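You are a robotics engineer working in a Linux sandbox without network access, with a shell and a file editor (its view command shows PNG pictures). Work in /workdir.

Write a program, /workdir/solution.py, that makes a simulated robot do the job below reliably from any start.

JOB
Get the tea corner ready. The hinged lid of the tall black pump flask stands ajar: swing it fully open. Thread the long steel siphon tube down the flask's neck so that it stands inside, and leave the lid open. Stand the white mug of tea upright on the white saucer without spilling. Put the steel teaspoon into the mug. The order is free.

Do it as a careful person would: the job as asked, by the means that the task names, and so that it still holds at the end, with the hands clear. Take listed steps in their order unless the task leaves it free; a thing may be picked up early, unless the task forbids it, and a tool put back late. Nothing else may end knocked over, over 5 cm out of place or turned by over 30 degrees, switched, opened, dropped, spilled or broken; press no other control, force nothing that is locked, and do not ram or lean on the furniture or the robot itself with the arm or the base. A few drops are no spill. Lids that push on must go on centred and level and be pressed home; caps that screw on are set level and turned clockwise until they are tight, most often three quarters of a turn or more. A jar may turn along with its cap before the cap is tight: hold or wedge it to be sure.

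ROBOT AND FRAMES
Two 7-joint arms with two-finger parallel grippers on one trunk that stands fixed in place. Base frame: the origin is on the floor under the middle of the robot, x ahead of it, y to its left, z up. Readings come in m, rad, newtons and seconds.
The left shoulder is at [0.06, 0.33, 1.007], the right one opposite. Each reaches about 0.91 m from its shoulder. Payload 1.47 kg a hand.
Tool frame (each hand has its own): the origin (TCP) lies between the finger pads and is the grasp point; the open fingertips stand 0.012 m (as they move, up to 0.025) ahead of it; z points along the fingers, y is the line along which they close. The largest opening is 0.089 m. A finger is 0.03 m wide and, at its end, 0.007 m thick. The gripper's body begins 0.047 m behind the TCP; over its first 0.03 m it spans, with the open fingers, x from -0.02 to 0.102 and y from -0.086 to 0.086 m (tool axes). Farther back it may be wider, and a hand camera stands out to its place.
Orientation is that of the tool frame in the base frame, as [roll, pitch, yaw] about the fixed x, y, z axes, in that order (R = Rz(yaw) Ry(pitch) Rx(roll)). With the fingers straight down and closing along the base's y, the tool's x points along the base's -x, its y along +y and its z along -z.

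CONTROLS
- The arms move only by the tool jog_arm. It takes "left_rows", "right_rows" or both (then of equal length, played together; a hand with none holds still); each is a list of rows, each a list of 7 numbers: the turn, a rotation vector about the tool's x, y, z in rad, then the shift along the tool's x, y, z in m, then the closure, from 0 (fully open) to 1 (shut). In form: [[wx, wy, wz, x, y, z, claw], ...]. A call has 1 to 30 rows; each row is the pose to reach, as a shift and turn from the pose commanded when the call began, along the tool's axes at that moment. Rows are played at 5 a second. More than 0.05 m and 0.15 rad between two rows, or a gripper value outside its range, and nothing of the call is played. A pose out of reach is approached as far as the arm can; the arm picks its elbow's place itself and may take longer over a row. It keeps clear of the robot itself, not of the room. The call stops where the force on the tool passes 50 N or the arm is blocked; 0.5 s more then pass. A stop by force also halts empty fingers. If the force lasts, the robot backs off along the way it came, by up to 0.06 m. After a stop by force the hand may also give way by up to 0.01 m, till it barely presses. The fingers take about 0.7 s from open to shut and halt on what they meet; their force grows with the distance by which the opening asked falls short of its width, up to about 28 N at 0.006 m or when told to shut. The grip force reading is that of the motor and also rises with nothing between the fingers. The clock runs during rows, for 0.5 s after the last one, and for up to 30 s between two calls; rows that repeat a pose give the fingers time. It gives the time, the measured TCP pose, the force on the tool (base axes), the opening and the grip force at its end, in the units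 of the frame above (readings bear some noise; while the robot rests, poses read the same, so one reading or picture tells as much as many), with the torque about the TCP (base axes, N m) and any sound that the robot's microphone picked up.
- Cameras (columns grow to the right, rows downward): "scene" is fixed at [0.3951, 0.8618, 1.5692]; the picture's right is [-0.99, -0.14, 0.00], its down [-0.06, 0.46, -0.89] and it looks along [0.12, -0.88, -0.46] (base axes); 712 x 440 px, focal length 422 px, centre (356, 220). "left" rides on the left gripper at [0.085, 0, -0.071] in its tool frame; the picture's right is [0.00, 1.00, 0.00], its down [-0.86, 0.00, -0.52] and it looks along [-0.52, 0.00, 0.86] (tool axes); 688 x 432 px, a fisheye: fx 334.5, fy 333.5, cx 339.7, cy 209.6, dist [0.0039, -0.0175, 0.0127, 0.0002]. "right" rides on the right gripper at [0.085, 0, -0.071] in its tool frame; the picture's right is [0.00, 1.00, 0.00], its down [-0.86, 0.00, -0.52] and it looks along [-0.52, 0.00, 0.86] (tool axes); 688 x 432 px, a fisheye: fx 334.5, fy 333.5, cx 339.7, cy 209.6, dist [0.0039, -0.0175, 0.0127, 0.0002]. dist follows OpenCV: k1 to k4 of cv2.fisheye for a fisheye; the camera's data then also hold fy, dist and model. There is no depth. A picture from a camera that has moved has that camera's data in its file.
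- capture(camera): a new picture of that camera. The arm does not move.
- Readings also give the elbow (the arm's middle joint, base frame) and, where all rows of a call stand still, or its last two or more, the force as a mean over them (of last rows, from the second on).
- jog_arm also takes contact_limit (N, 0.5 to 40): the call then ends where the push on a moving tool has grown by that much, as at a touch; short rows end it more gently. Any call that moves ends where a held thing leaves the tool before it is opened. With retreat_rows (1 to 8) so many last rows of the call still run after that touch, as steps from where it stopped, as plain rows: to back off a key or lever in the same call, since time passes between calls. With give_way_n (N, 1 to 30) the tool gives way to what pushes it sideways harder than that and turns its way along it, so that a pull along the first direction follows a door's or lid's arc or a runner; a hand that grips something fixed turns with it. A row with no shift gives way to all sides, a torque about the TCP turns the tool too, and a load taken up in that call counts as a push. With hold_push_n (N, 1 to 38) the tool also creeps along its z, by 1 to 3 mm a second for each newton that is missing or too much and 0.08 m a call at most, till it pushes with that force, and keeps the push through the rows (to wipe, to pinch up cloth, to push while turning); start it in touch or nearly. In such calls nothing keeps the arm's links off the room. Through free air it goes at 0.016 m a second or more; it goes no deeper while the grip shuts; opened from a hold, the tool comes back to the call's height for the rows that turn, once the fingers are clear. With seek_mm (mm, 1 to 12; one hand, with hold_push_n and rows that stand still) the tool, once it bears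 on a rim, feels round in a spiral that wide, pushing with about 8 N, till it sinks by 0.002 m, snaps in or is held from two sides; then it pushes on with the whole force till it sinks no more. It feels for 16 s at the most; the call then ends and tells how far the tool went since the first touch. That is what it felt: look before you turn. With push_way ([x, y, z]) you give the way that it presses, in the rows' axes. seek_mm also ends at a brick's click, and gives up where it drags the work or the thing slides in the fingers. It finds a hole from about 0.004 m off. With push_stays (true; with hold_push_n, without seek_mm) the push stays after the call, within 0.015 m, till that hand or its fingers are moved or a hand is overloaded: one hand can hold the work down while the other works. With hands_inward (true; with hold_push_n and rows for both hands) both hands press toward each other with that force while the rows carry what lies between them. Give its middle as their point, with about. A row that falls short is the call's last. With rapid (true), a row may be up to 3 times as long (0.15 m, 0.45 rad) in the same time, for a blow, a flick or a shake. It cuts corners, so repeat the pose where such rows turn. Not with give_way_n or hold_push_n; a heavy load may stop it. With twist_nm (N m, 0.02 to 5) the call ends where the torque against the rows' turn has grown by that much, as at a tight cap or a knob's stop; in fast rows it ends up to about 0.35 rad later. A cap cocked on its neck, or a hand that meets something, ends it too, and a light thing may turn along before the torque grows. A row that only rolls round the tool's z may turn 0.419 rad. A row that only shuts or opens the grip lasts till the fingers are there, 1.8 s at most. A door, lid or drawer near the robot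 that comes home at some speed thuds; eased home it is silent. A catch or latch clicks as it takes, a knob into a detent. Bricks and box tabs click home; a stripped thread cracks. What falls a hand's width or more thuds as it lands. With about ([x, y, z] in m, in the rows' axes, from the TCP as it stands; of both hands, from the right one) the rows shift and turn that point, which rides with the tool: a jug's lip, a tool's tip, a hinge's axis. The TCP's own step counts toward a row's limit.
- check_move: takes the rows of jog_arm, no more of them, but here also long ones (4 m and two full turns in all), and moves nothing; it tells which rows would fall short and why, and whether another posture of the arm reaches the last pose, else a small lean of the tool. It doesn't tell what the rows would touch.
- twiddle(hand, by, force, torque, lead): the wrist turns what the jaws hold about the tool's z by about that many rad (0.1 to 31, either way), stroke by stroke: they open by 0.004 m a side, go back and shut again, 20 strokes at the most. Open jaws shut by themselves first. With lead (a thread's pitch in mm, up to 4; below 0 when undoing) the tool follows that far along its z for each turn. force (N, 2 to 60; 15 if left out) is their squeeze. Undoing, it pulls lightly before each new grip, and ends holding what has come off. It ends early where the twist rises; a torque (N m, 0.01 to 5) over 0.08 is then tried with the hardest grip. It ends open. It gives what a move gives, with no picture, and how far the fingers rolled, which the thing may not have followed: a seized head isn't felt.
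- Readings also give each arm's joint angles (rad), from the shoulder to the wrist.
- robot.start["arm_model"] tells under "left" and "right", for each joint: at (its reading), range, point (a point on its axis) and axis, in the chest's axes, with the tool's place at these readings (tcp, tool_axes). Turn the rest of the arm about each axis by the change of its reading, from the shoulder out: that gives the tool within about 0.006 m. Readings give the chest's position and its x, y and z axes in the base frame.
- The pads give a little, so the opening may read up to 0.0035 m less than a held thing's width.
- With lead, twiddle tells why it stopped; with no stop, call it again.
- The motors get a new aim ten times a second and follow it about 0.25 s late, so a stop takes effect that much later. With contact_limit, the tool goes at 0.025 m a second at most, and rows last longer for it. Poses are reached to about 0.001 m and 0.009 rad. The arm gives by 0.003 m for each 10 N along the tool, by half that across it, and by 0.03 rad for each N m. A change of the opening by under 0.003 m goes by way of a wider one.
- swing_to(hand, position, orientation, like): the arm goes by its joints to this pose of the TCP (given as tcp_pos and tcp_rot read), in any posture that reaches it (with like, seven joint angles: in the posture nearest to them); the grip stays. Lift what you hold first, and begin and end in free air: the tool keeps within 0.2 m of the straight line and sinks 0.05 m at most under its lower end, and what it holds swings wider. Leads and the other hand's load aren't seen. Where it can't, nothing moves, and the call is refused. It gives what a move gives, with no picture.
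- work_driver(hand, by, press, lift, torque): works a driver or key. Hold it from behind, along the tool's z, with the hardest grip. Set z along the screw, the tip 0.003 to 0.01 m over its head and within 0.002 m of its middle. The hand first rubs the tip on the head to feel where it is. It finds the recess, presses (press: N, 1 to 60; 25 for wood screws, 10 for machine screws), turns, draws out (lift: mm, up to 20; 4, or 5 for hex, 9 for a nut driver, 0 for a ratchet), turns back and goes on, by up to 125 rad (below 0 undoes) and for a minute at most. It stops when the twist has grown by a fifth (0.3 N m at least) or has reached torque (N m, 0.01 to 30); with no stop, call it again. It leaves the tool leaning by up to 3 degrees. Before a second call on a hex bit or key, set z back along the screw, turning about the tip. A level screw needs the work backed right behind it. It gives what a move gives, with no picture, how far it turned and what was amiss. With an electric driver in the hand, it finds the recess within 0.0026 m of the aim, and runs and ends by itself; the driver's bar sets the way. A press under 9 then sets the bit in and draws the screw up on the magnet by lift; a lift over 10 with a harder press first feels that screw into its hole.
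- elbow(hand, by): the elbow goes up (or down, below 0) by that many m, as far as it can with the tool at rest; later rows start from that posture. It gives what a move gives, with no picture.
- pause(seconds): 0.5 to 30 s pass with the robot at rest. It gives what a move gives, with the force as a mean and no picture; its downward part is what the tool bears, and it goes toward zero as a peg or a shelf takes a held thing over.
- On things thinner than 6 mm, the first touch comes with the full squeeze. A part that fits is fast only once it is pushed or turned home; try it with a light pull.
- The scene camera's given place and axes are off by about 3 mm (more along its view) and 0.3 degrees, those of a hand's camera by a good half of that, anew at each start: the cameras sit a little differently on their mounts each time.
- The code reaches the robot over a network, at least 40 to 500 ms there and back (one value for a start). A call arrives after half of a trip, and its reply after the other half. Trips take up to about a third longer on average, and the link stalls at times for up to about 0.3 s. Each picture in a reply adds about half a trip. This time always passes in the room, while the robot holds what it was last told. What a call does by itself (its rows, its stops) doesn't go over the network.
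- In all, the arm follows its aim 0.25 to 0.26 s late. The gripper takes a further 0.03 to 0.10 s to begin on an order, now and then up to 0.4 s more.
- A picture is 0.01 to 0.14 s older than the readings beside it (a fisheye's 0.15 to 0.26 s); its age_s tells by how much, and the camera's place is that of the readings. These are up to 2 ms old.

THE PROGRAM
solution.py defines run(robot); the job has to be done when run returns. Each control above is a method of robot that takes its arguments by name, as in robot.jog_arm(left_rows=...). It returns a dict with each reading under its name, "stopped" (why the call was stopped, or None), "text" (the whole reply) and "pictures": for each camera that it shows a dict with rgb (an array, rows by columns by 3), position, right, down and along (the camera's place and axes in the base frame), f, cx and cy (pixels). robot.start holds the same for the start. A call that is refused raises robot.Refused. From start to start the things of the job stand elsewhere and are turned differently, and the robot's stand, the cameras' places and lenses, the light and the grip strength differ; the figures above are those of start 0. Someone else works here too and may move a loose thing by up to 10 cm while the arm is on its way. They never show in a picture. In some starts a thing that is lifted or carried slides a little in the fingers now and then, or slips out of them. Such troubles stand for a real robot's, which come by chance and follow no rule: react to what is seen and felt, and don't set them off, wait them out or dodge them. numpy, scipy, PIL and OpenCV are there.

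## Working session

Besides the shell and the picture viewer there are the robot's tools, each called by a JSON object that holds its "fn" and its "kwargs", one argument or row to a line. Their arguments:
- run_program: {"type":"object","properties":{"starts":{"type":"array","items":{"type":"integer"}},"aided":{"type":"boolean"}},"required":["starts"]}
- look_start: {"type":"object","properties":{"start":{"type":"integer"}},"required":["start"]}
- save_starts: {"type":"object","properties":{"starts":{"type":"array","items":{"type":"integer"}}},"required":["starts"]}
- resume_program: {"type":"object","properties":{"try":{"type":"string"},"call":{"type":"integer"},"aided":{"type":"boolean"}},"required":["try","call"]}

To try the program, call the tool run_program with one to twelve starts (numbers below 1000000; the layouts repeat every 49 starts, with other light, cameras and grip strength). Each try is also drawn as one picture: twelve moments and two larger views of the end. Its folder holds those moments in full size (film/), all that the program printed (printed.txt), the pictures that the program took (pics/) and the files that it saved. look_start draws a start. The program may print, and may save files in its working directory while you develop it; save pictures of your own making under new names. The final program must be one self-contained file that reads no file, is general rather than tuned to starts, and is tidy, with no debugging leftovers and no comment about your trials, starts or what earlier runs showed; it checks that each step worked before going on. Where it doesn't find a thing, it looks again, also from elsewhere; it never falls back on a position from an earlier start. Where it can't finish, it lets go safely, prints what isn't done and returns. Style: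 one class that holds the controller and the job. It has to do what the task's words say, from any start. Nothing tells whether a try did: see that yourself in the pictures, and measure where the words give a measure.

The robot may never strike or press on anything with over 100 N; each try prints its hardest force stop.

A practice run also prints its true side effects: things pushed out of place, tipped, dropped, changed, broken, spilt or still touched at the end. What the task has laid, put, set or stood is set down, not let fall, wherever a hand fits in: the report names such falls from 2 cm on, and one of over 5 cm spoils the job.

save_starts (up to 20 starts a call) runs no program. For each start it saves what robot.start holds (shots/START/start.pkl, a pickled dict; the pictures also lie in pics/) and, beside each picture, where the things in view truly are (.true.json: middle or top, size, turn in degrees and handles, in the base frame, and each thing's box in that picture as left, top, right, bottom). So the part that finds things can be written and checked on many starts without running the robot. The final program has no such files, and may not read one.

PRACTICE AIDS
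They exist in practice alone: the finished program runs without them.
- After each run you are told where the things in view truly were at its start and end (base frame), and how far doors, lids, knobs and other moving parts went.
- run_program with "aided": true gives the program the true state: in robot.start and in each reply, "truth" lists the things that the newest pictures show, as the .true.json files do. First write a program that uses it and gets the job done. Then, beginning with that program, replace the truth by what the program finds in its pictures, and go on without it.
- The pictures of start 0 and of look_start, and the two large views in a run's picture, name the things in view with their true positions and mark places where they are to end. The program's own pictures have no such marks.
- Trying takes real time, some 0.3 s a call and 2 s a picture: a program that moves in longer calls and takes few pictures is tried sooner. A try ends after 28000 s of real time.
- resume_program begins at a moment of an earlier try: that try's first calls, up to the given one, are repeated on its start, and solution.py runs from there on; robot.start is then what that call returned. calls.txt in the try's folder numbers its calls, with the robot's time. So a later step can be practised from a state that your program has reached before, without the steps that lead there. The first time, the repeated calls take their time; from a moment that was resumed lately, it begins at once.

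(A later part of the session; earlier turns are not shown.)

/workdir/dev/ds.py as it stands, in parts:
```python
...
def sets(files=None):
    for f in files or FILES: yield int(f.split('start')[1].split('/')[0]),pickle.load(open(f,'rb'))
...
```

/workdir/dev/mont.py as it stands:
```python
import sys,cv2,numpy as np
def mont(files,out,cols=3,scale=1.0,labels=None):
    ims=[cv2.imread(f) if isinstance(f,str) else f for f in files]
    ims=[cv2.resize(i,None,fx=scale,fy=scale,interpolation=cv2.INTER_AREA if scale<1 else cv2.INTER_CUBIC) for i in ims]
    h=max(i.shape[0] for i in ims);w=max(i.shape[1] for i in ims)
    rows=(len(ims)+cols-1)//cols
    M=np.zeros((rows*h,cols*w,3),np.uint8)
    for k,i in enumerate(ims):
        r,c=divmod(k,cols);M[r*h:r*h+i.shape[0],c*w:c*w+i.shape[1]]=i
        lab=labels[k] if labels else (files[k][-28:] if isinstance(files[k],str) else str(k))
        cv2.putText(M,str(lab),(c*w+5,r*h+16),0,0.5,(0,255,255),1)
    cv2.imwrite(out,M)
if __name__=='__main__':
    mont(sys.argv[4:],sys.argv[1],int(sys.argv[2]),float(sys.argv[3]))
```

```bash
cd /workdir; cat dev/collect.py dev/aid.py; cat dev/vt.py; cat dev/ds.py
```

```text
"aided run of the whole job with real looks; stores tagged pictures with the truth"
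from aid import *
import traceback
class Collect(TeaCorner):
    def setup(s): s.th={}; s.data=[]; s.stage='start'; s.notes=[]; s.merge(s.robot.start.get('truth'))
    def merge(s,ts):
        for t in ts or []: s.th[t['name']]=t
    def capture(s,cam):
        r=s.robot.capture(camera=cam); s.merge(r['truth']); p=dict(r['pictures'][cam]); v=s.read_picture(p)
        p['png']=cv2.imencode('.png',p.pop('rgb'))[1]
        s.data.append(dict(tag=s.tag,stage=s.stage,cam=cam,pic=p,th=s.th,seen=[t['name'] for t in r['truth']],now={k:v for k,v in s.now.items() if k not in('pictures','text','truth')},load=dict(s.load),siphon=getattr(s,'siphon',None)))
        return v
    def fresh(s,tag):
        s.tag=tag; s.th=dict(s.th); return s.capture('scene')
    def only(s,name):
        if name in s.th: know(s,{name:s.th[name]})
    def flask_points(s): return np.r_[s.carry(s.flask,[(0,0,1.05),(.13,0,1.15),(0,0,1.17),(-.1,0,1.1)]),s.carry(s.hinge(s.lid),[(.19,0,0),(.07,0,.04)])]
    def find_flask(s):
        v=s.fresh('find_flask'); s.only('far flask lid'); s.look(s.flask_points(),['flask','lid'],(0.3,0.42),(0,0.8),[v]); s.only('far flask lid')
    def chk(s,tag,h,name): s.fresh(tag); s.capture(h); s.only(name)
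    def check_flask(s,h): s.chk('check_flask',h,'far flask lid')
    def check_mug(s,h): s.chk('check_mug',h,'mug')
    def check_saucer(s,h): s.chk('check_saucer',h,'saucer')
    def check_spoon(s,h): s.chk('check_spoon',h,'teaspoon')
    def find_mug(s): s.only('mug')
    def find_saucer(s): s.only('saucer')
    def find_spoon(s): s.only('teaspoon')
    def find_siphon(s):
        t=s.th.get('flask siphon')
        if t: s.note_siphon(s.pose(np.array(t['centre'])+0.092*s.siphon[:3,2],s.siphon[:3,:3]))
    def check_siphon(s,h): s.fresh('check_siphon'); s.capture(h); s.find_siphon()
    def let_go(s,h,o,way):
        TeaCorner.let_go(s,h,o,way); s.fresh('let_go'); s.capture(h)
    def survey(s):
        s.fresh('survey')
        for y0,y1 in ((0.45,0.78),(0.12,0.5)):
            pts=s.corner+s.grid(np.linspace(0.04,0.3,3),np.linspace(y0,y1,3),COUNTER+0.02).reshape(-1,3)
            s.look(pts,['mug','saucer','spoon','siphon'],(0.3,0.38),(1.0,1.57))
    def step(s,name,f,thing):
        s.stage=name
        for k in range(2):
            try: f(); break
            except Trouble as e:
                s.notes.append(name+'! '+str(e)); s.fresh('trouble')
                for h in HANDS:
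                    if len(s.load[h]): s.set_fingers(h,0.06); s.load[h]=np.zeros((0,4))
def run(robot):
    n=which(robot); r=Spy(robot,False); r.pics=type('N',(),{'append':lambda s,x:0})(); c=Collect(r); c.setup(); c.furnish(corner_of(n)); know(c,truth(n)); t0=time.time()
    try:
        c.survey()
        c.step('lid',c.open_lid,'far flask lid')
        if c.lid<1.6: c.step('lid',c.open_lid,'far flask lid')
        c.step('siphon',c.thread_siphon,'flask siphon')
        c.notes.append('rise %s %s'%(getattr(c,'rise',None),getattr(c,'arrived',[0])[0]))
        c.fresh('done_siphon'); c.look(c.carry(c.flask,[(0,0,1.16),(.025,0,1.155),(-.025,0,1.155),(0,0,1.25)]),['siphon'],(0.18,0.3),(0.6,1.3))
        c.step('mug',c.place_mug,'mug'); c.step('spoon',c.place_spoon,'teaspoon')
        c.solids['spoon']=[c.post(*c.mug[:2,3],0.06,0.95,1.05)]
        c.fresh('done_spoon'); c.look(c.mug[:3,3]+np.array([(.06,0,.12),(-.06,0,.12),(0,.06,.12),(0,-.06,.12),(0,0,0)]),['mug','saucer','spoon'],(0.22,0.3),(0.9,1.57))
    except Exception as e: traceback.print_exc()
    print(c.notes,'%.0fs'%(time.time()-t0),c.now['time_s'])
    pickle.dump(dict(n=n,data=c.data,log=r.log,start={k:v for k,v in robot.start.items() if k!='pictures'}),open('data.pkl','wb'))
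import sys,pickle,time,numpy as np
sys.path.insert(0,'/workdir/dev')
from sol import *
np.set_printoptions(precision=3,suppress=True,linewidth=170)
from summ import truth
class Spy:
    def __init__(s,r,verbose=True): s._r=r; s.start=r.start; s.Refused=r.Refused; s.log=[]; s.pics=[]; s.verbose=verbose; s.last=r.start; s.n=0
    def __getattr__(s,name):
        f=getattr(s._r,name)
        def g(**kw):
            t=time.time(); r=f(**kw); s.n+=1
            if name=='capture':
                p=r['pictures'][kw['camera']]; p=dict(p); p['truth']=r.get('truth'); p['name']=kw['camera']; p['read']={k:v for k,v in s.last.items() if k not in('pictures','text')}; s.pics.append(p)
            elif name!='check_move':
                s.last=r; s.log.append((name,kw,{k:v for k,v in r.items() if k!='pictures'}))
                h=kw.get('hand') or ('left' if 'left_rows' in kw else 'right')
                extra=[l for l in r['text'].split('\n') if not l.startswith(('left_','right_','time_s','chest')) and 'joints allow' not in l]
                if s.verbose: print(s.n,name,h,'t',r['time_s'],r[h+'_tcp_pos'],'F',r[h+'_ft_force'],'w',r[h+'_opening'],r[h+'_grip_force'],('dq',(np.array(r[h+'_joint angles'])-kw['like']).round(2).tolist()) if 'like' in kw else '',r['stopped'] or '',extra or '','%.1fs'%(time.time()-t))
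            return r
        return g
    def save(s,name='exp.pkl'): pickle.dump({'log':s.log,'pics':s.pics,'start':s.start},open(name,'wb'))
def which(robot):
    import json
    p=robot.start['pictures']['scene']['position']; best=None
    import os
    return int(os.getcwd().split('start')[-1].split('_')[0])%49
def lidframe(th):
    l=th['far flask lid']; ax=np.array(l['axis'],float); ax/=np.linalg.norm(ax); fr=np.array([-ax[1],ax[0],0]); c=np.array(l['pivot'])+0.068*fr
    return c[0],c[1],np.arctan2(fr[1],fr[0])
def corner_of(s):
    c=truth(s)['flask siphon']['centre']; return np.array([0.40+c[0]-0.518,-0.47+c[1]+0.097])
def siphon_frame(t):
    "frame on the flange, z to the head, x down (truth yaw is not the tube's direction; assumes head toward -y)"
    z=np.array([0,-np.sin(np.radians(84)),np.cos(np.radians(84))]); x=np.array([0,-z[2],z[1]])
    return TeaCorner.pose(np.array(t['centre'])+0.092*z,np.stack([x,np.cross(z,x),z],1))
def know(c,th,lid=None):
    if 'far flask lid' in th: x,y,a=lidframe(th); c.note_flask(x,y,a,np.radians(th['far flask lid']['now']) if lid is None else lid)
    if 'flask siphon' in th and th['flask siphon']['tilt']>70: c.note_siphon(siphon_frame(th['flask siphon']))
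    if 'mug' in th:
        m=th['mug']; a=np.radians(m['yaw']); c.note_mug(m['centre'][0]-0.0195*np.cos(a),m['centre'][1]-0.0195*np.sin(a),a,m['foot_top_z'][0])
    if 'saucer' in th: c.note_saucer(*th['saucer']['centre'][:2])
    if 'teaspoon' in th and th['teaspoon']['tilt']<15: c.note_spoon(*th['teaspoon']['centre'][:2],np.radians(th['teaspoon']['yaw']))
"vision test bed"
from ds import *
from aid import *
import geo
from types import SimpleNamespace as NS
def ctl(s,d):
    c=TeaCorner(NS(start=d['start'])); c.furnish(corner_of(d['n'])); return c
def view(c,e):
    c.now=e['now']; c.load=dict(e['load']); return c.read_picture(pic(e))
NAME={'mug':'mug','saucer':'saucer','spoon':'teaspoon','siphon':'flask siphon'}
def true_row(name,th):
    t=th[NAME[name]]; a=np.radians(t['yaw']); x,y=t['centre'][:2]
    if name=='mug': return np.array([x-0.0195*np.cos(a),y-0.0195*np.sin(a),a])
    if name=='siphon': return np.array([x,y-0.0915,-np.pi/2])
    return np.array([x,y,a if name=='spoon' else 0])
def wrap(a): return (a+np.pi)%(2*np.pi)-np.pi
def report(c,name,row,tr):
    rows,sc=c.rivals; d=np.linalg.norm(rows[:,:2]-tr[:2],axis=1); bad=(d>0.02)|(np.abs(wrap(rows[:,2]-tr[2]))>0.5)
    return "%s[%4.1f %4.1f %3.0f] %.2f/%.2f"%(name[:3],*(1000*(row[:2]-tr[:2])),np.degrees(wrap(row[2]-tr[2])),sc[~bad].max(initial=-9),sc[bad].max(initial=-9))
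def draw(c,plan,v,frame,marks):
    im=gam(np.ascontiguousarray(v.rgb[...,::-1]),0.8); im=cv2.resize(im,None,fx=2,fy=2,interpolation=cv2.INTER_CUBIC); allp=[]
    for kind,rows in marks.items():
        P=c.carry(frame,rows[:,:3]); T=rows[:,3:6]@frame[:3,:3].T
        if kind=='edge': P=P+rows[:,6:7]*c.unit(np.cross(T,P-v.position))
        uv=c.project(v,P)*2+0.5; allp.append(uv)
        for u,w in uv: cv2.circle(im,(int(u),int(w)),1,{'edge':(0,255,0),'plain':(255,255,0),'light':(0,0,255),'dark':(255,0,255),'glint':(255,0,0)}[kind],-1)
    uv=np.concatenate(allp); m=(uv.min(0)+uv.max(0))/2; h=int(max(np.ptp(uv,axis=0))/2+25)
    im=cv2.getRectSubPix(im,(2*h,2*h),tuple(map(float,m))); return cv2.resize(im,(400,400),interpolation=cv2.INTER_AREA)
"dataset access"
import sys,pickle,glob,cv2,numpy as np
sys.path.insert(0,'/workdir/dev')
from mont import mont
from geo import gam
FILES=sorted(glob.glob('/workdir/runs/01[34]_start*/data.pkl'))
def sets(files=None):
    for f in files or FILES: yield int(f.split('start')[1].split('/')[0]),pickle.load(open(f,'rb'))
def rgb(e): return cv2.imdecode(e['pic']['png'],1)
def pic(e): p=dict(e['pic']); p['rgb']=rgb(e); return p
def bgr(e): return np.ascontiguousarray(rgb(e)[...,::-1])
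```

```bash
cd /workdir; cat dev/fitw.py; cat /tmp/v14.py; cat /tmp/v10.py; cat dev/fake.py
```

```text
"fits stroke weights: fitw.py name rounds"
from vt import *
from scipy.optimize import minimize
import os,multiprocessing as mp
ring,line=TeaCorner.ring,np.linspace
hx=line(-.066,.018,16); handle=np.c_[hx,0*hx,np.interp(hx,(-.068,-.045,0,.02),(.001,.002,.01,.012))]
bowl=lambda k,n: ring(np.array([.022,.014,0])*k,.008,n)+.047*X
tube=line(-.04*Z,-.206*Z,20)
CAND={
'mug':[("edge",1.0,ring(.038,.088,40)),("edge",.4,ring(.0345,.088,24)),("light",.3,ring(.0365,.089,20)),("edge",.4,line(.015*Z,.08*Z,8),.0375),
 ("plain",.3,ring(.028,.085,12)),("edge",.5,MUG_HANDLE,.006),("plain",.15,MUG_HANDLE),("light",.15,MUG_HANDLE),("edge",0,MUG_HANDLE),
 ("plain",0,ring(.03,.015,12)),("plain",0,ring(.03,.05,12)),("dark",0,ring(.015,.045,6)),("edge",0,ring(.034,.048,16)),("edge",0,ring(.037,.004,20)),("light",0,ring(.03,.015,12)),("plain",0,ring(.0365,.089,20))],
'saucer':[("edge",1.0,ring(.0805,.0195,48)),("plain",.4,ring(.07,.018,16)),("plain",.2,ring(.035,.008,8)),("light",.4,ring(.073,.019,16)),("plain",-.2,ring(.092,.019,16)),("light",0,ring(.087,.019,16))],
'spoon':[("edge",.7,handle[:8],.0038),("edge",.7,handle[8:],.0025),("edge",.4,handle),("edge",.6,bowl(1,20)),("glint",.4,[(.04,0,.005),(.055,0,.005)]),
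 ("plain",0,handle),("light",0,handle),("edge",0,handle,.009),("plain",0,np.r_[handle[::2]+.011*Y,handle[::2]-.011*Y]),("dark",0,np.r_[handle[::2]+.006*Y,handle[::2]-.006*Y]),
 ("plain",0,bowl(.5,8)),("light",0,bowl(.5,8)),("dark",0,bowl(1.25,12)),("edge",0,line((-.11,0,0),(-.078,0,0),6),.003),("glint",0,handle[::3]),("glint",0,bowl(2.2,10)),("edge",0,line((.075,0,0),(.11,0,0),6),.003),("edge",0,line((.03,0,.005),(.065,0,.005),6),.003)],
'siphon':[("edge",1.2,tube,.004),("edge",.3,tube),("plain",.2,tube[::2]),("dark",.6,ring(.016,.002,8)),("dark",.2,line(.008*Z,.024*Z,3)),("edge",.4,ring(.0235,.005,16)),("edge",.4,ring(.0235,-.016,16)),("edge",.2,line(-.004*Z,.004*Z,3),.0235),
 ("edge",0,ring(.0235,-.005,16)),("edge",0,ring(.0235,-.011,16)),("plain",0,ring(.012,.002,8)),("dark",0,ring(.032,0,12)),("dark",0,ring(.021,0,12)),("dark",0,ring(.012,-.021,6)),("light",0,ring(.0235,-.0135,12)),("edge",0,tube,.011),("edge",0,line(-.216*Z,-.235*Z,4),.004),("dark",0,line(.04*Z,.06*Z,4)),("light",0,tube[::2])]}
def strokes(name,w): return [(s[0],x,*s[2:]) for s,x in zip(CAND[name],w) if abs(x)>1e-3]
def usable(name,c,e,first):
    if e['cam']=='scene' or NAME[name] not in e['th']: return None
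    t=e['th'][NAME[name]]
    if NAME[name] not in e['seen'] or len(e['load'][e['cam']]) and name!='saucer': return None
    if name=='siphon' and np.linalg.norm(np.subtract(t['centre'],first[NAME[name]]['centre']))>0.002: return None
    if name!='siphon' and (t['tilt']>2 or t['foot_top_z'][0]>0.903): return None
    tr=true_row(name,e['th']); p=e['pic']; m=c.carry(c.standing(name,tr[None])[0],{'siphon':[(0,0,0),(0,0,-.15)],'spoon':[(-.06,0,0),(.05,0,0)],'mug':[(0,0,.089),(.06,0,.05)],'saucer':[(0,0,0)]}[name])
    r=m-p['position']; uv=geo.project(p,m); dist=np.linalg.norm(r,axis=1).max()
    return tr if dist<0.46 and (np.abs(uv[:,0]-340)<280).all() and (uv[:,1]>15).all() and (uv[:,1]<400).all() and r[0,2]<-0.45*dist else None
def mine(args):
    f,name,w=args; out=[]
    for s,d in sets([f]):
        c=ctl(s,d); c.look_of=lambda n: c.marks(*strokes(n,w)); first=d['data'][2]['th']
        for e in d['data']:
            tr=usable(name,c,e,first)
            if tr is None: continue
            know(c,e['th'])
            if e['th']['flask siphon']['tilt']<70: c.solids.pop('siphon',None)
            if name!='spoon': c.solids.pop('spoon',None)
            plan=c.from_above(view(c,e)); seen=[c.weigh(plan,[x for o in HIDERS[name] for x in c.solids.get(o,[])])]
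            pos=c.climb(lambda r: c.match(seen,c.standing(name,r),c.look_of(name))-50*np.maximum(np.linalg.norm(r[:,:2]-tr[:2],axis=1)-0.005,0)-5*np.maximum(abs(r[:,2]-tr[2])-0.08,0),np.tile(tr,(4,1)),(.002,.002,.03*(name!='saucer')),10,16)[0][:1]
            cov=lambda r: -c.match(seen,c.standing(name,r),{'seen':c.look_of(name)['seen']})/CHANCE; vis=cov(pos)[0]
            if vis<0.35: continue
            row,sc=c.search(name,[plan]); neg=c.rivals[0]
            near=c.climb(lambda r: c.match(seen,c.standing(name,r),c.look_of(name)),pos+c.rng.normal(0,1,(12,3))*(.01,.01,(name!='saucer')*(1.5 if name=='mug' else .1)),(.002,.002,.03*(name!='saucer')),5,8)[0]
            neg=np.r_[neg,near]; neg=neg[(np.linalg.norm(neg[:,:2]-tr[:2],axis=1)>0.009)|(np.abs(wrap(neg[:,2]-tr[2]))>0.25)]
            rows=np.r_[pos,neg]; F=np.array([c.match(seen,c.standing(name,rows),{k[0]:c.marks(CAND[name][0][:1]+(0,)+CAND[name][0][2:],(k[0],1,*k[2:]))[k[0]]}) for k in CAND[name]]).T
            ok=np.linalg.norm(row[:2]-tr[:2])<0.009 and abs(wrap(row[2]-tr[2]))<0.25
            out.append(dict(s=s,tag=e['tag'],F=F,cov=cov(rows),ok=ok,err=row-tr,vis=vis,far=np.linalg.norm(rows[:,:2]-tr[:2],axis=1)>0.03))
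    return out
def fit(pool,w0,l1=0.01,K=14):
    sg=lambda x: 1/(1+np.exp(-x))
    def loss(w):
        L=0;g=0
        for o in pool:
            sc=(o['F']@w-CHANCE*o['cov'])*K; p=np.exp(sc-sc.max()); p/=p.sum(); L+=-np.log(p[0]+1e-12); g=g+K*(p@o['F']-o['F'][0])
            G=o['F']/np.maximum(o['cov'],0.7)[:,None]; z=K*(G[0]@w-0.7); L+=np.logaddexp(0,-z); g=g-K*sg(-z)*G[0]
            if o['far'].any():
                G=G[o['far']]; z=np.r_[K*(G@w-0.5),0]; p=np.exp(z-z.max()); L+=z.max()+np.log(p.sum()); g=g+K*(p[:-1]/p.sum())@G
        a=np.sqrt(w*w+1e-4)
        return L/len(pool)+0.03*w@w+l1*a.sum(),g/len(pool)+0.06*w+l1*w/a
    return minimize(loss,w0,jac=True,method='L-BFGS-B').x
def stats(name,new,w):
    like=lambda o: o['F']@w/np.maximum(o['cov'],0.7)
    pos=np.array([like(o)[0] for o in new]); mar=np.array([(lambda r:r[0]-r[1:].max(initial=-9))(o['F']@w-CHANCE*o['cov']) for o in new]); far=np.array([like(o)[o['far']].max(initial=-9) for o in new])
    print(name,len(new),'ok',sum(o['ok'] for o in new),'pos',np.percentile(pos,[0,10,50]).round(2),'far',np.percentile(far,[50,90,100]).round(2),'margin',np.percentile(mar,[0,10,50]).round(2),[(o['s'],o['tag'][:7]) for o in new if not o['ok']][:8])
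if __name__=='__main__':
    name=sys.argv[1]; f=f'/tmp/fit_{name}.pkl'; w=np.array([k[1] for k in CAND[name]],float)*0.5; pool=[]
    if os.path.exists(f) and len(pickle.load(open(f,'rb'))[1])==len(w): w=pickle.load(open(f,'rb'))[1]*float(os.environ.get('SCALE',1))
    for it in range(int(sys.argv[2])):
        with mp.Pool(2) as P: new=sum(P.map(mine,[(x,name,w) for x in FILES],1),[])
        if it==int(sys.argv[2])-1: stats(name,new,w)
        pool+=new; w=fit(pool,w)
    print(' w',np.round(w,2).tolist()); stats(name,new,w)
    E=np.array([o['err'] for o in new if o['ok']]); print(' err sd',E[:,:2].std(0)*1000,np.degrees(wrap(E[:,2])).std().round(1),'mean',E[:,:2].mean(0)*1000,np.degrees(wrap(E[:,2])).mean().round(1))
    pickle.dump((pool,w),open(f,'wb'))
from vt import *
from fitf import frow
import sol; sol.DARK[:]=(0.5,20)
A=[];B=[];W=[];Fz=[]
for s,d in sets():
    c=ctl(s,d)
    Fz+=[r[h+'_ft_force'][2] for n,kw,r in d['log'] for h in HANDS if h+'_rows' in kw and 0.07<r[h+'_opening']<0.08 and r[h+'_grip_force']>10 and 'contact_limit' not in kw and len(kw[h+'_rows'])>2]
    for e in d['data']:
        if e['cam']=='scene': continue
        if e['tag']=='done_siphon' or (e['tag']=='find_flask' and e['th']['far flask lid']['now']>90):
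            v=view(c,e); tr=frow(e['th']); row,val=c.search_flask([v]); er=(row-tr); er[2]=wrap(er[2]); know(c,e['th'])
            top=np.array([*row[:2],NECK]); ray=c.unit(top-v.position)
            pts=top+np.concatenate([c.ring(r,0,48) for r in (.004,.01,.015,.019,.022)]); pts=pts[(pts-top)@ray>-0.002]
            sh=c.sample(v.shade,c.project(v,pts)); seated=e['th']['flask siphon']['tilt']<30
            A.append((seated,s,round(-ray[2],2),round(float(np.ptp(np.percentile(sh,(10,97)))),2),round(float(np.percentile(sh,97)-np.median(v.shade[v.free>0])),2),(er*(1000,1000,57.3,57.3)).round().astype(int).tolist() if e['tag']=='done_siphon' else '',round(val/(v.f/np.linalg.norm(v.position-[*row[:2],1.1])),2)))
        if e['tag'] in('done_spoon','check_mug') and not len(e['load'][e['cam']]):
            v=view(c,e); know(c,e['th']); plan=c.from_above(v); seen=[c.weigh(plan,[])]
            stem=np.linspace(-.045*Z,.04*Z,24); marks=c.marks(("edge",0.5,stem),("edge",1,stem,.002)); marks.pop('seen')
            def fr(rows): return c.pose(c.mug[:3,3]+c.bearing(rows[:,0])*.032+MUG_HEIGHT*Z,c.spin(Z,rows[:,0]+np.clip(rows[:,2],-.5,.5))@c.spin(Y,np.clip(rows[:,1],.15,.65)))
            rows=np.array(c.mesh(np.arange(120)*np.pi/60,(.25,.35,.45,.55),(-.3,0,.3))).T; f=lambda r:c.match(seen,fr(r),marks)
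            rows,val=c.climb(f,rows[np.argsort(-f(rows))[:20]],(.04,.06,.15),8,10)
            B.append((e['th']['teaspoon']['tilt']>40,round(val[0],2)))
for a in sorted(A): print(*a)
print('in',sorted(b[1] for b in B if b[0]),'out',sorted(b[1] for b in B if not b[0])); print('Fz',np.sort(Fz))
from vt import *
from fitf import frow
import sol,multiprocessing as mp
def one(a):
    n,dark=a; sol.DARK[:]=dark
    st=geo.load(n); c=TeaCorner(NS(start=st)); V=[c.read_picture(p) for p in st['pictures'].values()]; c.find_room(V); t0=time.time()
    row,val=c.search_flask(V); e=row-frow(truth(n)); e[2]=wrap(e[2]); return n,e*(1000,1000,57.3,57.3),val,time.time()-t0
for dark in eval(sys.argv[1]):
    with mp.Pool(2) as P: R=P.map(one,[(n,dark) for n in range(49)],1)
    E=np.array([r[1] for r in R]); bad=(np.abs(E)>(15,15,10,10)).any(1)
    print(dark,'sd',E[~bad].std(0),'val',np.percentile([r[2] for r in R],[0,10,50]),'t',R[0][3],[(r[0],r[1].round().astype(int).tolist(),int(r[2])) for r,b in zip(R,bad) if b])
"kinematic stand-in for the robot"
from aid import *
from geo import load
class Fake:
    class Refused(Exception): pass
    def __init__(s,n):
        s.start=load(n); s.now=dict(s.start); s.m=TeaCorner(s); s.calls=0; s.rows=0; s.trail=[]
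    def jog_arm(s,**kw):
        now=dict(s.now); now['stopped']=None; s.calls+=1
        for h in HANDS:
            rows=kw.get(h+'_rows')
            if rows is None: continue
            rows=np.array(rows); s.rows+=len(rows); s.m.now=s.now
            q=s.m.joints(h); T=s.m.tool_at(h,q[None])[0]
            T0=s.m.tool(h)
            way=np.array([T0@s.m.pose(r[3:6],Rotation.from_rotvec(r[:3]).as_matrix()) for r in rows])
            al,good=s.m.follow(h,q[None],way[None]); q=al[0,-1]; T=s.m.tool_at(h,q[None])[0]
            now[h+'_joint angles']=q.tolist(); now[h+'_tcp_pos']=T[:3,3].tolist(); now[h+'_tcp_rot']=Rotation.from_matrix(T[:3,:3]).as_euler('xyz').tolist()
            now[h+'_opening']=WIDEST*(1-rows[-1,6]); s.trail.append((h,al[0]))
        now['time_s']=s.now['time_s']+0.2*len(kw.get("left_rows") or kw.get("right_rows"))+0.8
        s.now=now; return now
```

View /workdir/start0/pics/000_scene.png

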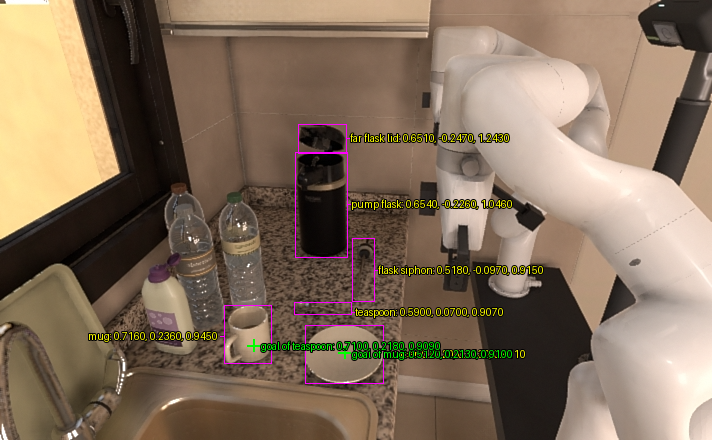

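```bash
cd /workdir; cat > /tmp/s1.py <<'E'
from ds import *
import collections,re
C=collections.Counter()
for s,d in sets():
    for n,kw,r in d['log']:
        if r['stopped']:
            h='left' if 'left_rows' in kw else 'right'
            C[re.sub(r'[\d.]+','#',r['stopped'])]+=1
            if 'contact' not in r['stopped'] and 'touch' not in r['stopped']: print(s,r['stopped'],r[h+'_opening'],r[h+'_grip_force'],r[h+'_tcp_pos'],len(kw[h+'_rows']))
print(C)
E
dev/py /tmp/s1.py; cat dev/py; cat /tmp/t14.py | head -30
```

```text
3 stopped in row 13 (left hand): the force on the tool changed by as much as was asked; the commanded pose now lies on the row's line, as far along as the tool got 0.076 25.7 [0.3259, 0.2204, 0.9617] 14
70 stopped in row 13 (left hand): the force on the tool changed by as much as was asked; the commanded pose now lies on the row's line, as far along as the tool got 0.076 27.3 [0.4138, 0.1191, 0.9617] 14
70 stopped in row 6 (left hand): the force on the tool changed by as much as was asked; the commanded pose now lies on the row's line, as far along as the tool got 0.0337 0.1 [0.4648, 0.0027, 0.9272] 6
110 stopped in row 14 (left hand): the force on the tool changed by as much as was asked; the commanded pose now lies on the row's line, as far along as the tool got 0.0759 27.6 [0.4611, 0.1515, 0.9615] 14
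131 stopped in row 2 (left hand): the force on the tool changed by as much as was asked; the commanded pose now lies on the row's line, as far along as the tool got 0.0789 26.1 [0.4545, 0.2006, 0.9988] 14
131 stopped in row 7 (left hand): the held thing left the tool; the commanded pose is now the measured one 0.0 18.8 [0.4165, -0.1364, 1.0012] 7
131 stopped in row 6 (left hand): the force on the tool changed by as much as was asked; the commanded pose now lies on the row's line, as far along as the tool got 0.0367 0.6 [0.4187, -0.1344, 0.9245] 6
146 stopped in row 25 (right hand): the force on the tool changed by as much as was asked; the commanded pose now lies on the row's line, as far along as the tool got 0.0462 27.5 [0.7251, -0.2375, 1.2173] 25
146 stopped in row 13 (left hand): the force on the tool changed by as much as was asked; the commanded pose now lies on the row's line, as far along as the tool got 0.0774 27.7 [0.4548, 0.1833, 0.9592] 13
146 stopped in row 7 (left hand): the force on the tool changed by as much as was asked; the commanded pose now lies on the row's line, as far along as the tool got 0.0359 0.6 [0.5026, -0.0415, 0.9246] 7
146 stopped in row 6 (left hand): the force on the tool changed by as much as was asked; the commanded pose now lies on the row's line, as far along as the tool got 0.0362 0.2 [0.5484, -0.074, 0.9246] 6
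161 stopped in row 14 (left hand): the force on the tool changed by as much as was asked; the commanded pose now lies on the row's line, as far along as the tool got 0.0764 28.0 [0.5488, 0.193, 0.966] 14
161 stopped in row 6 (left hand): the force on the tool changed by as much as was asked; the commanded pose now lies on the row's line, as far along as the tool got 0.0354 0.1 [0.463, 0.0603, 0.9246] 6
161 stopped in row 6 (left hand): the force on the tool changed by as much as was asked; the commanded pose now lies on the row's line, as far along as the tool got 0.0361 0.1 [0.4625, 0.0595, 0.9245] 6
172 stopped in row 18 (right hand): the force on the tool changed by as much as was asked; the commanded pose now lies on the row's line, as far along as the tool got 0.0465 22.7 [0.533, -0.1273, 1.219] 29
172 stopped in row 14 (left hand): the force on the tool changed by as much as was asked; the commanded pose now lies on the row's line, as far along as the tool got 0.076 22.1 [0.4302, 0.188, 0.9619] 14
172 stopped in row 6 (left hand): the force on the tool changed by as much as was asked; the commanded pose now lies on the row's line, as far along as the tool got 0.0358 0.1 [0.431, 0.0717, 0.9285] 6
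205 stopped in row 7 (right hand): the held thing left the tool; the commanded pose is now the measured one 0.0001 17.2 [0.3182, -0.5726, 0.9813] 9
205 stopped in row 10 (right hand): the force on the tool changed by as much as was asked; the commanded pose now lies on the row's line, as far along as the tool got 0.0464 23.1 [0.5931, -0.6209, 1.2192] 21
205 stopped in row 13 (right hand): the force on the tool changed by as much as was asked; the commanded pose now lies on the row's line, as far along as the tool got 0.0758 23.3 [0.3058, -0.1375, 0.9625] 14
205 stopped in row 6 (right hand): the force on the tool changed by as much as was asked; the commanded pose now lies on the row's line, as far along as the tool got 0.0361 0.1 [0.5198, -0.4029, 0.9246] 6
205 stopped in row 7 (right hand): the held thing left the tool; the commanded pose is now the measured one 0.0 18.7 [0.3714, -0.2856, 1.1077] 18
205 stopped in row 6 (right hand): the force on the tool changed by as much as was asked; the commanded pose now lies on the row's line, as far along as the tool got 0.0365 0.5 [0.5205, -0.4027, 0.9246] 6
234 stopped in row 13 (left hand): the force on the tool changed by as much as was asked; the commanded pose now lies on the row's line, as far along as the tool got 0.0759 19.9 [0.466, 0.1438, 0.9615] 14
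269 stopped in row 9 (right hand): the held thing left the tool; the commanded pose is now the measured one 0.0 20.1 [0.4676, -0.2361, 0.9946] 9
269 stopped in row 12 (left hand): the force on the tool changed by as much as was asked; the commanded pose now lies on...CUT
l got": 25, "stopped in row # (right hand): the force on the tool changed by as much as was asked; the commanded pose now lies on the row's line, as far along as the tool got": 8, 'stopped in row # (right hand): the held thing left the tool; the commanded pose is now the measured one': 4, 'stopped in row # (left hand): the held thing left the tool; the commanded pose is now the measured one': 2})
#!/bin/bash
PYTHONPATH=/workdir/dev:$PYTHONPATH OMP_NUM_THREADS=1 OPENBLAS_NUM_THREADS=1 python3 "$@" > /tmp/py_out.$$ 2>&1
head -c ${CAP:-5000} /tmp/py_out.$$; [ $(stat -c %s /tmp/py_out.$$) -gt ${CAP:-5000} ] && echo "...CUT" && tail -c 400 /tmp/py_out.$$; rm -f /tmp/py_out.$$
import sys; sys.path.insert(0,'/workdir/dev')
from fake import *
class O(TeaCorner):
    def check_mug(s,h): pass
    check_saucer=check_spoon=check_mug
    def find_mug(s): pass
    find_saucer=find_spoon=find_mug
    def take(s,h,way,w,n): s.move(h,way); s.set_fingers(h,w[0]+0.008); s.notes.append(n+':'+h[0]+('' if n=='mug' else str(np.round((np.linalg.inv(s.spoon)@way[-1])[[0,0,0],[3,2,1]],2))))
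for s in [int(a) for a in sys.argv[1:]] or range(49):
    f=Fake(s); c=O(f); c.notes=[]; c.furnish(corner_of(s)); th=truth(s); know(c,th,LID_OPEN); del c.solids['siphon']; t0=time.time(); line='%2d '%s
    try:
        c.place_mug(); c.place_spoon()
    except Trouble as e:
        line+=str(e)
    print(line,c.notes,f.rows,'%.0fs'%(time.time()-t0),flush=True)
```

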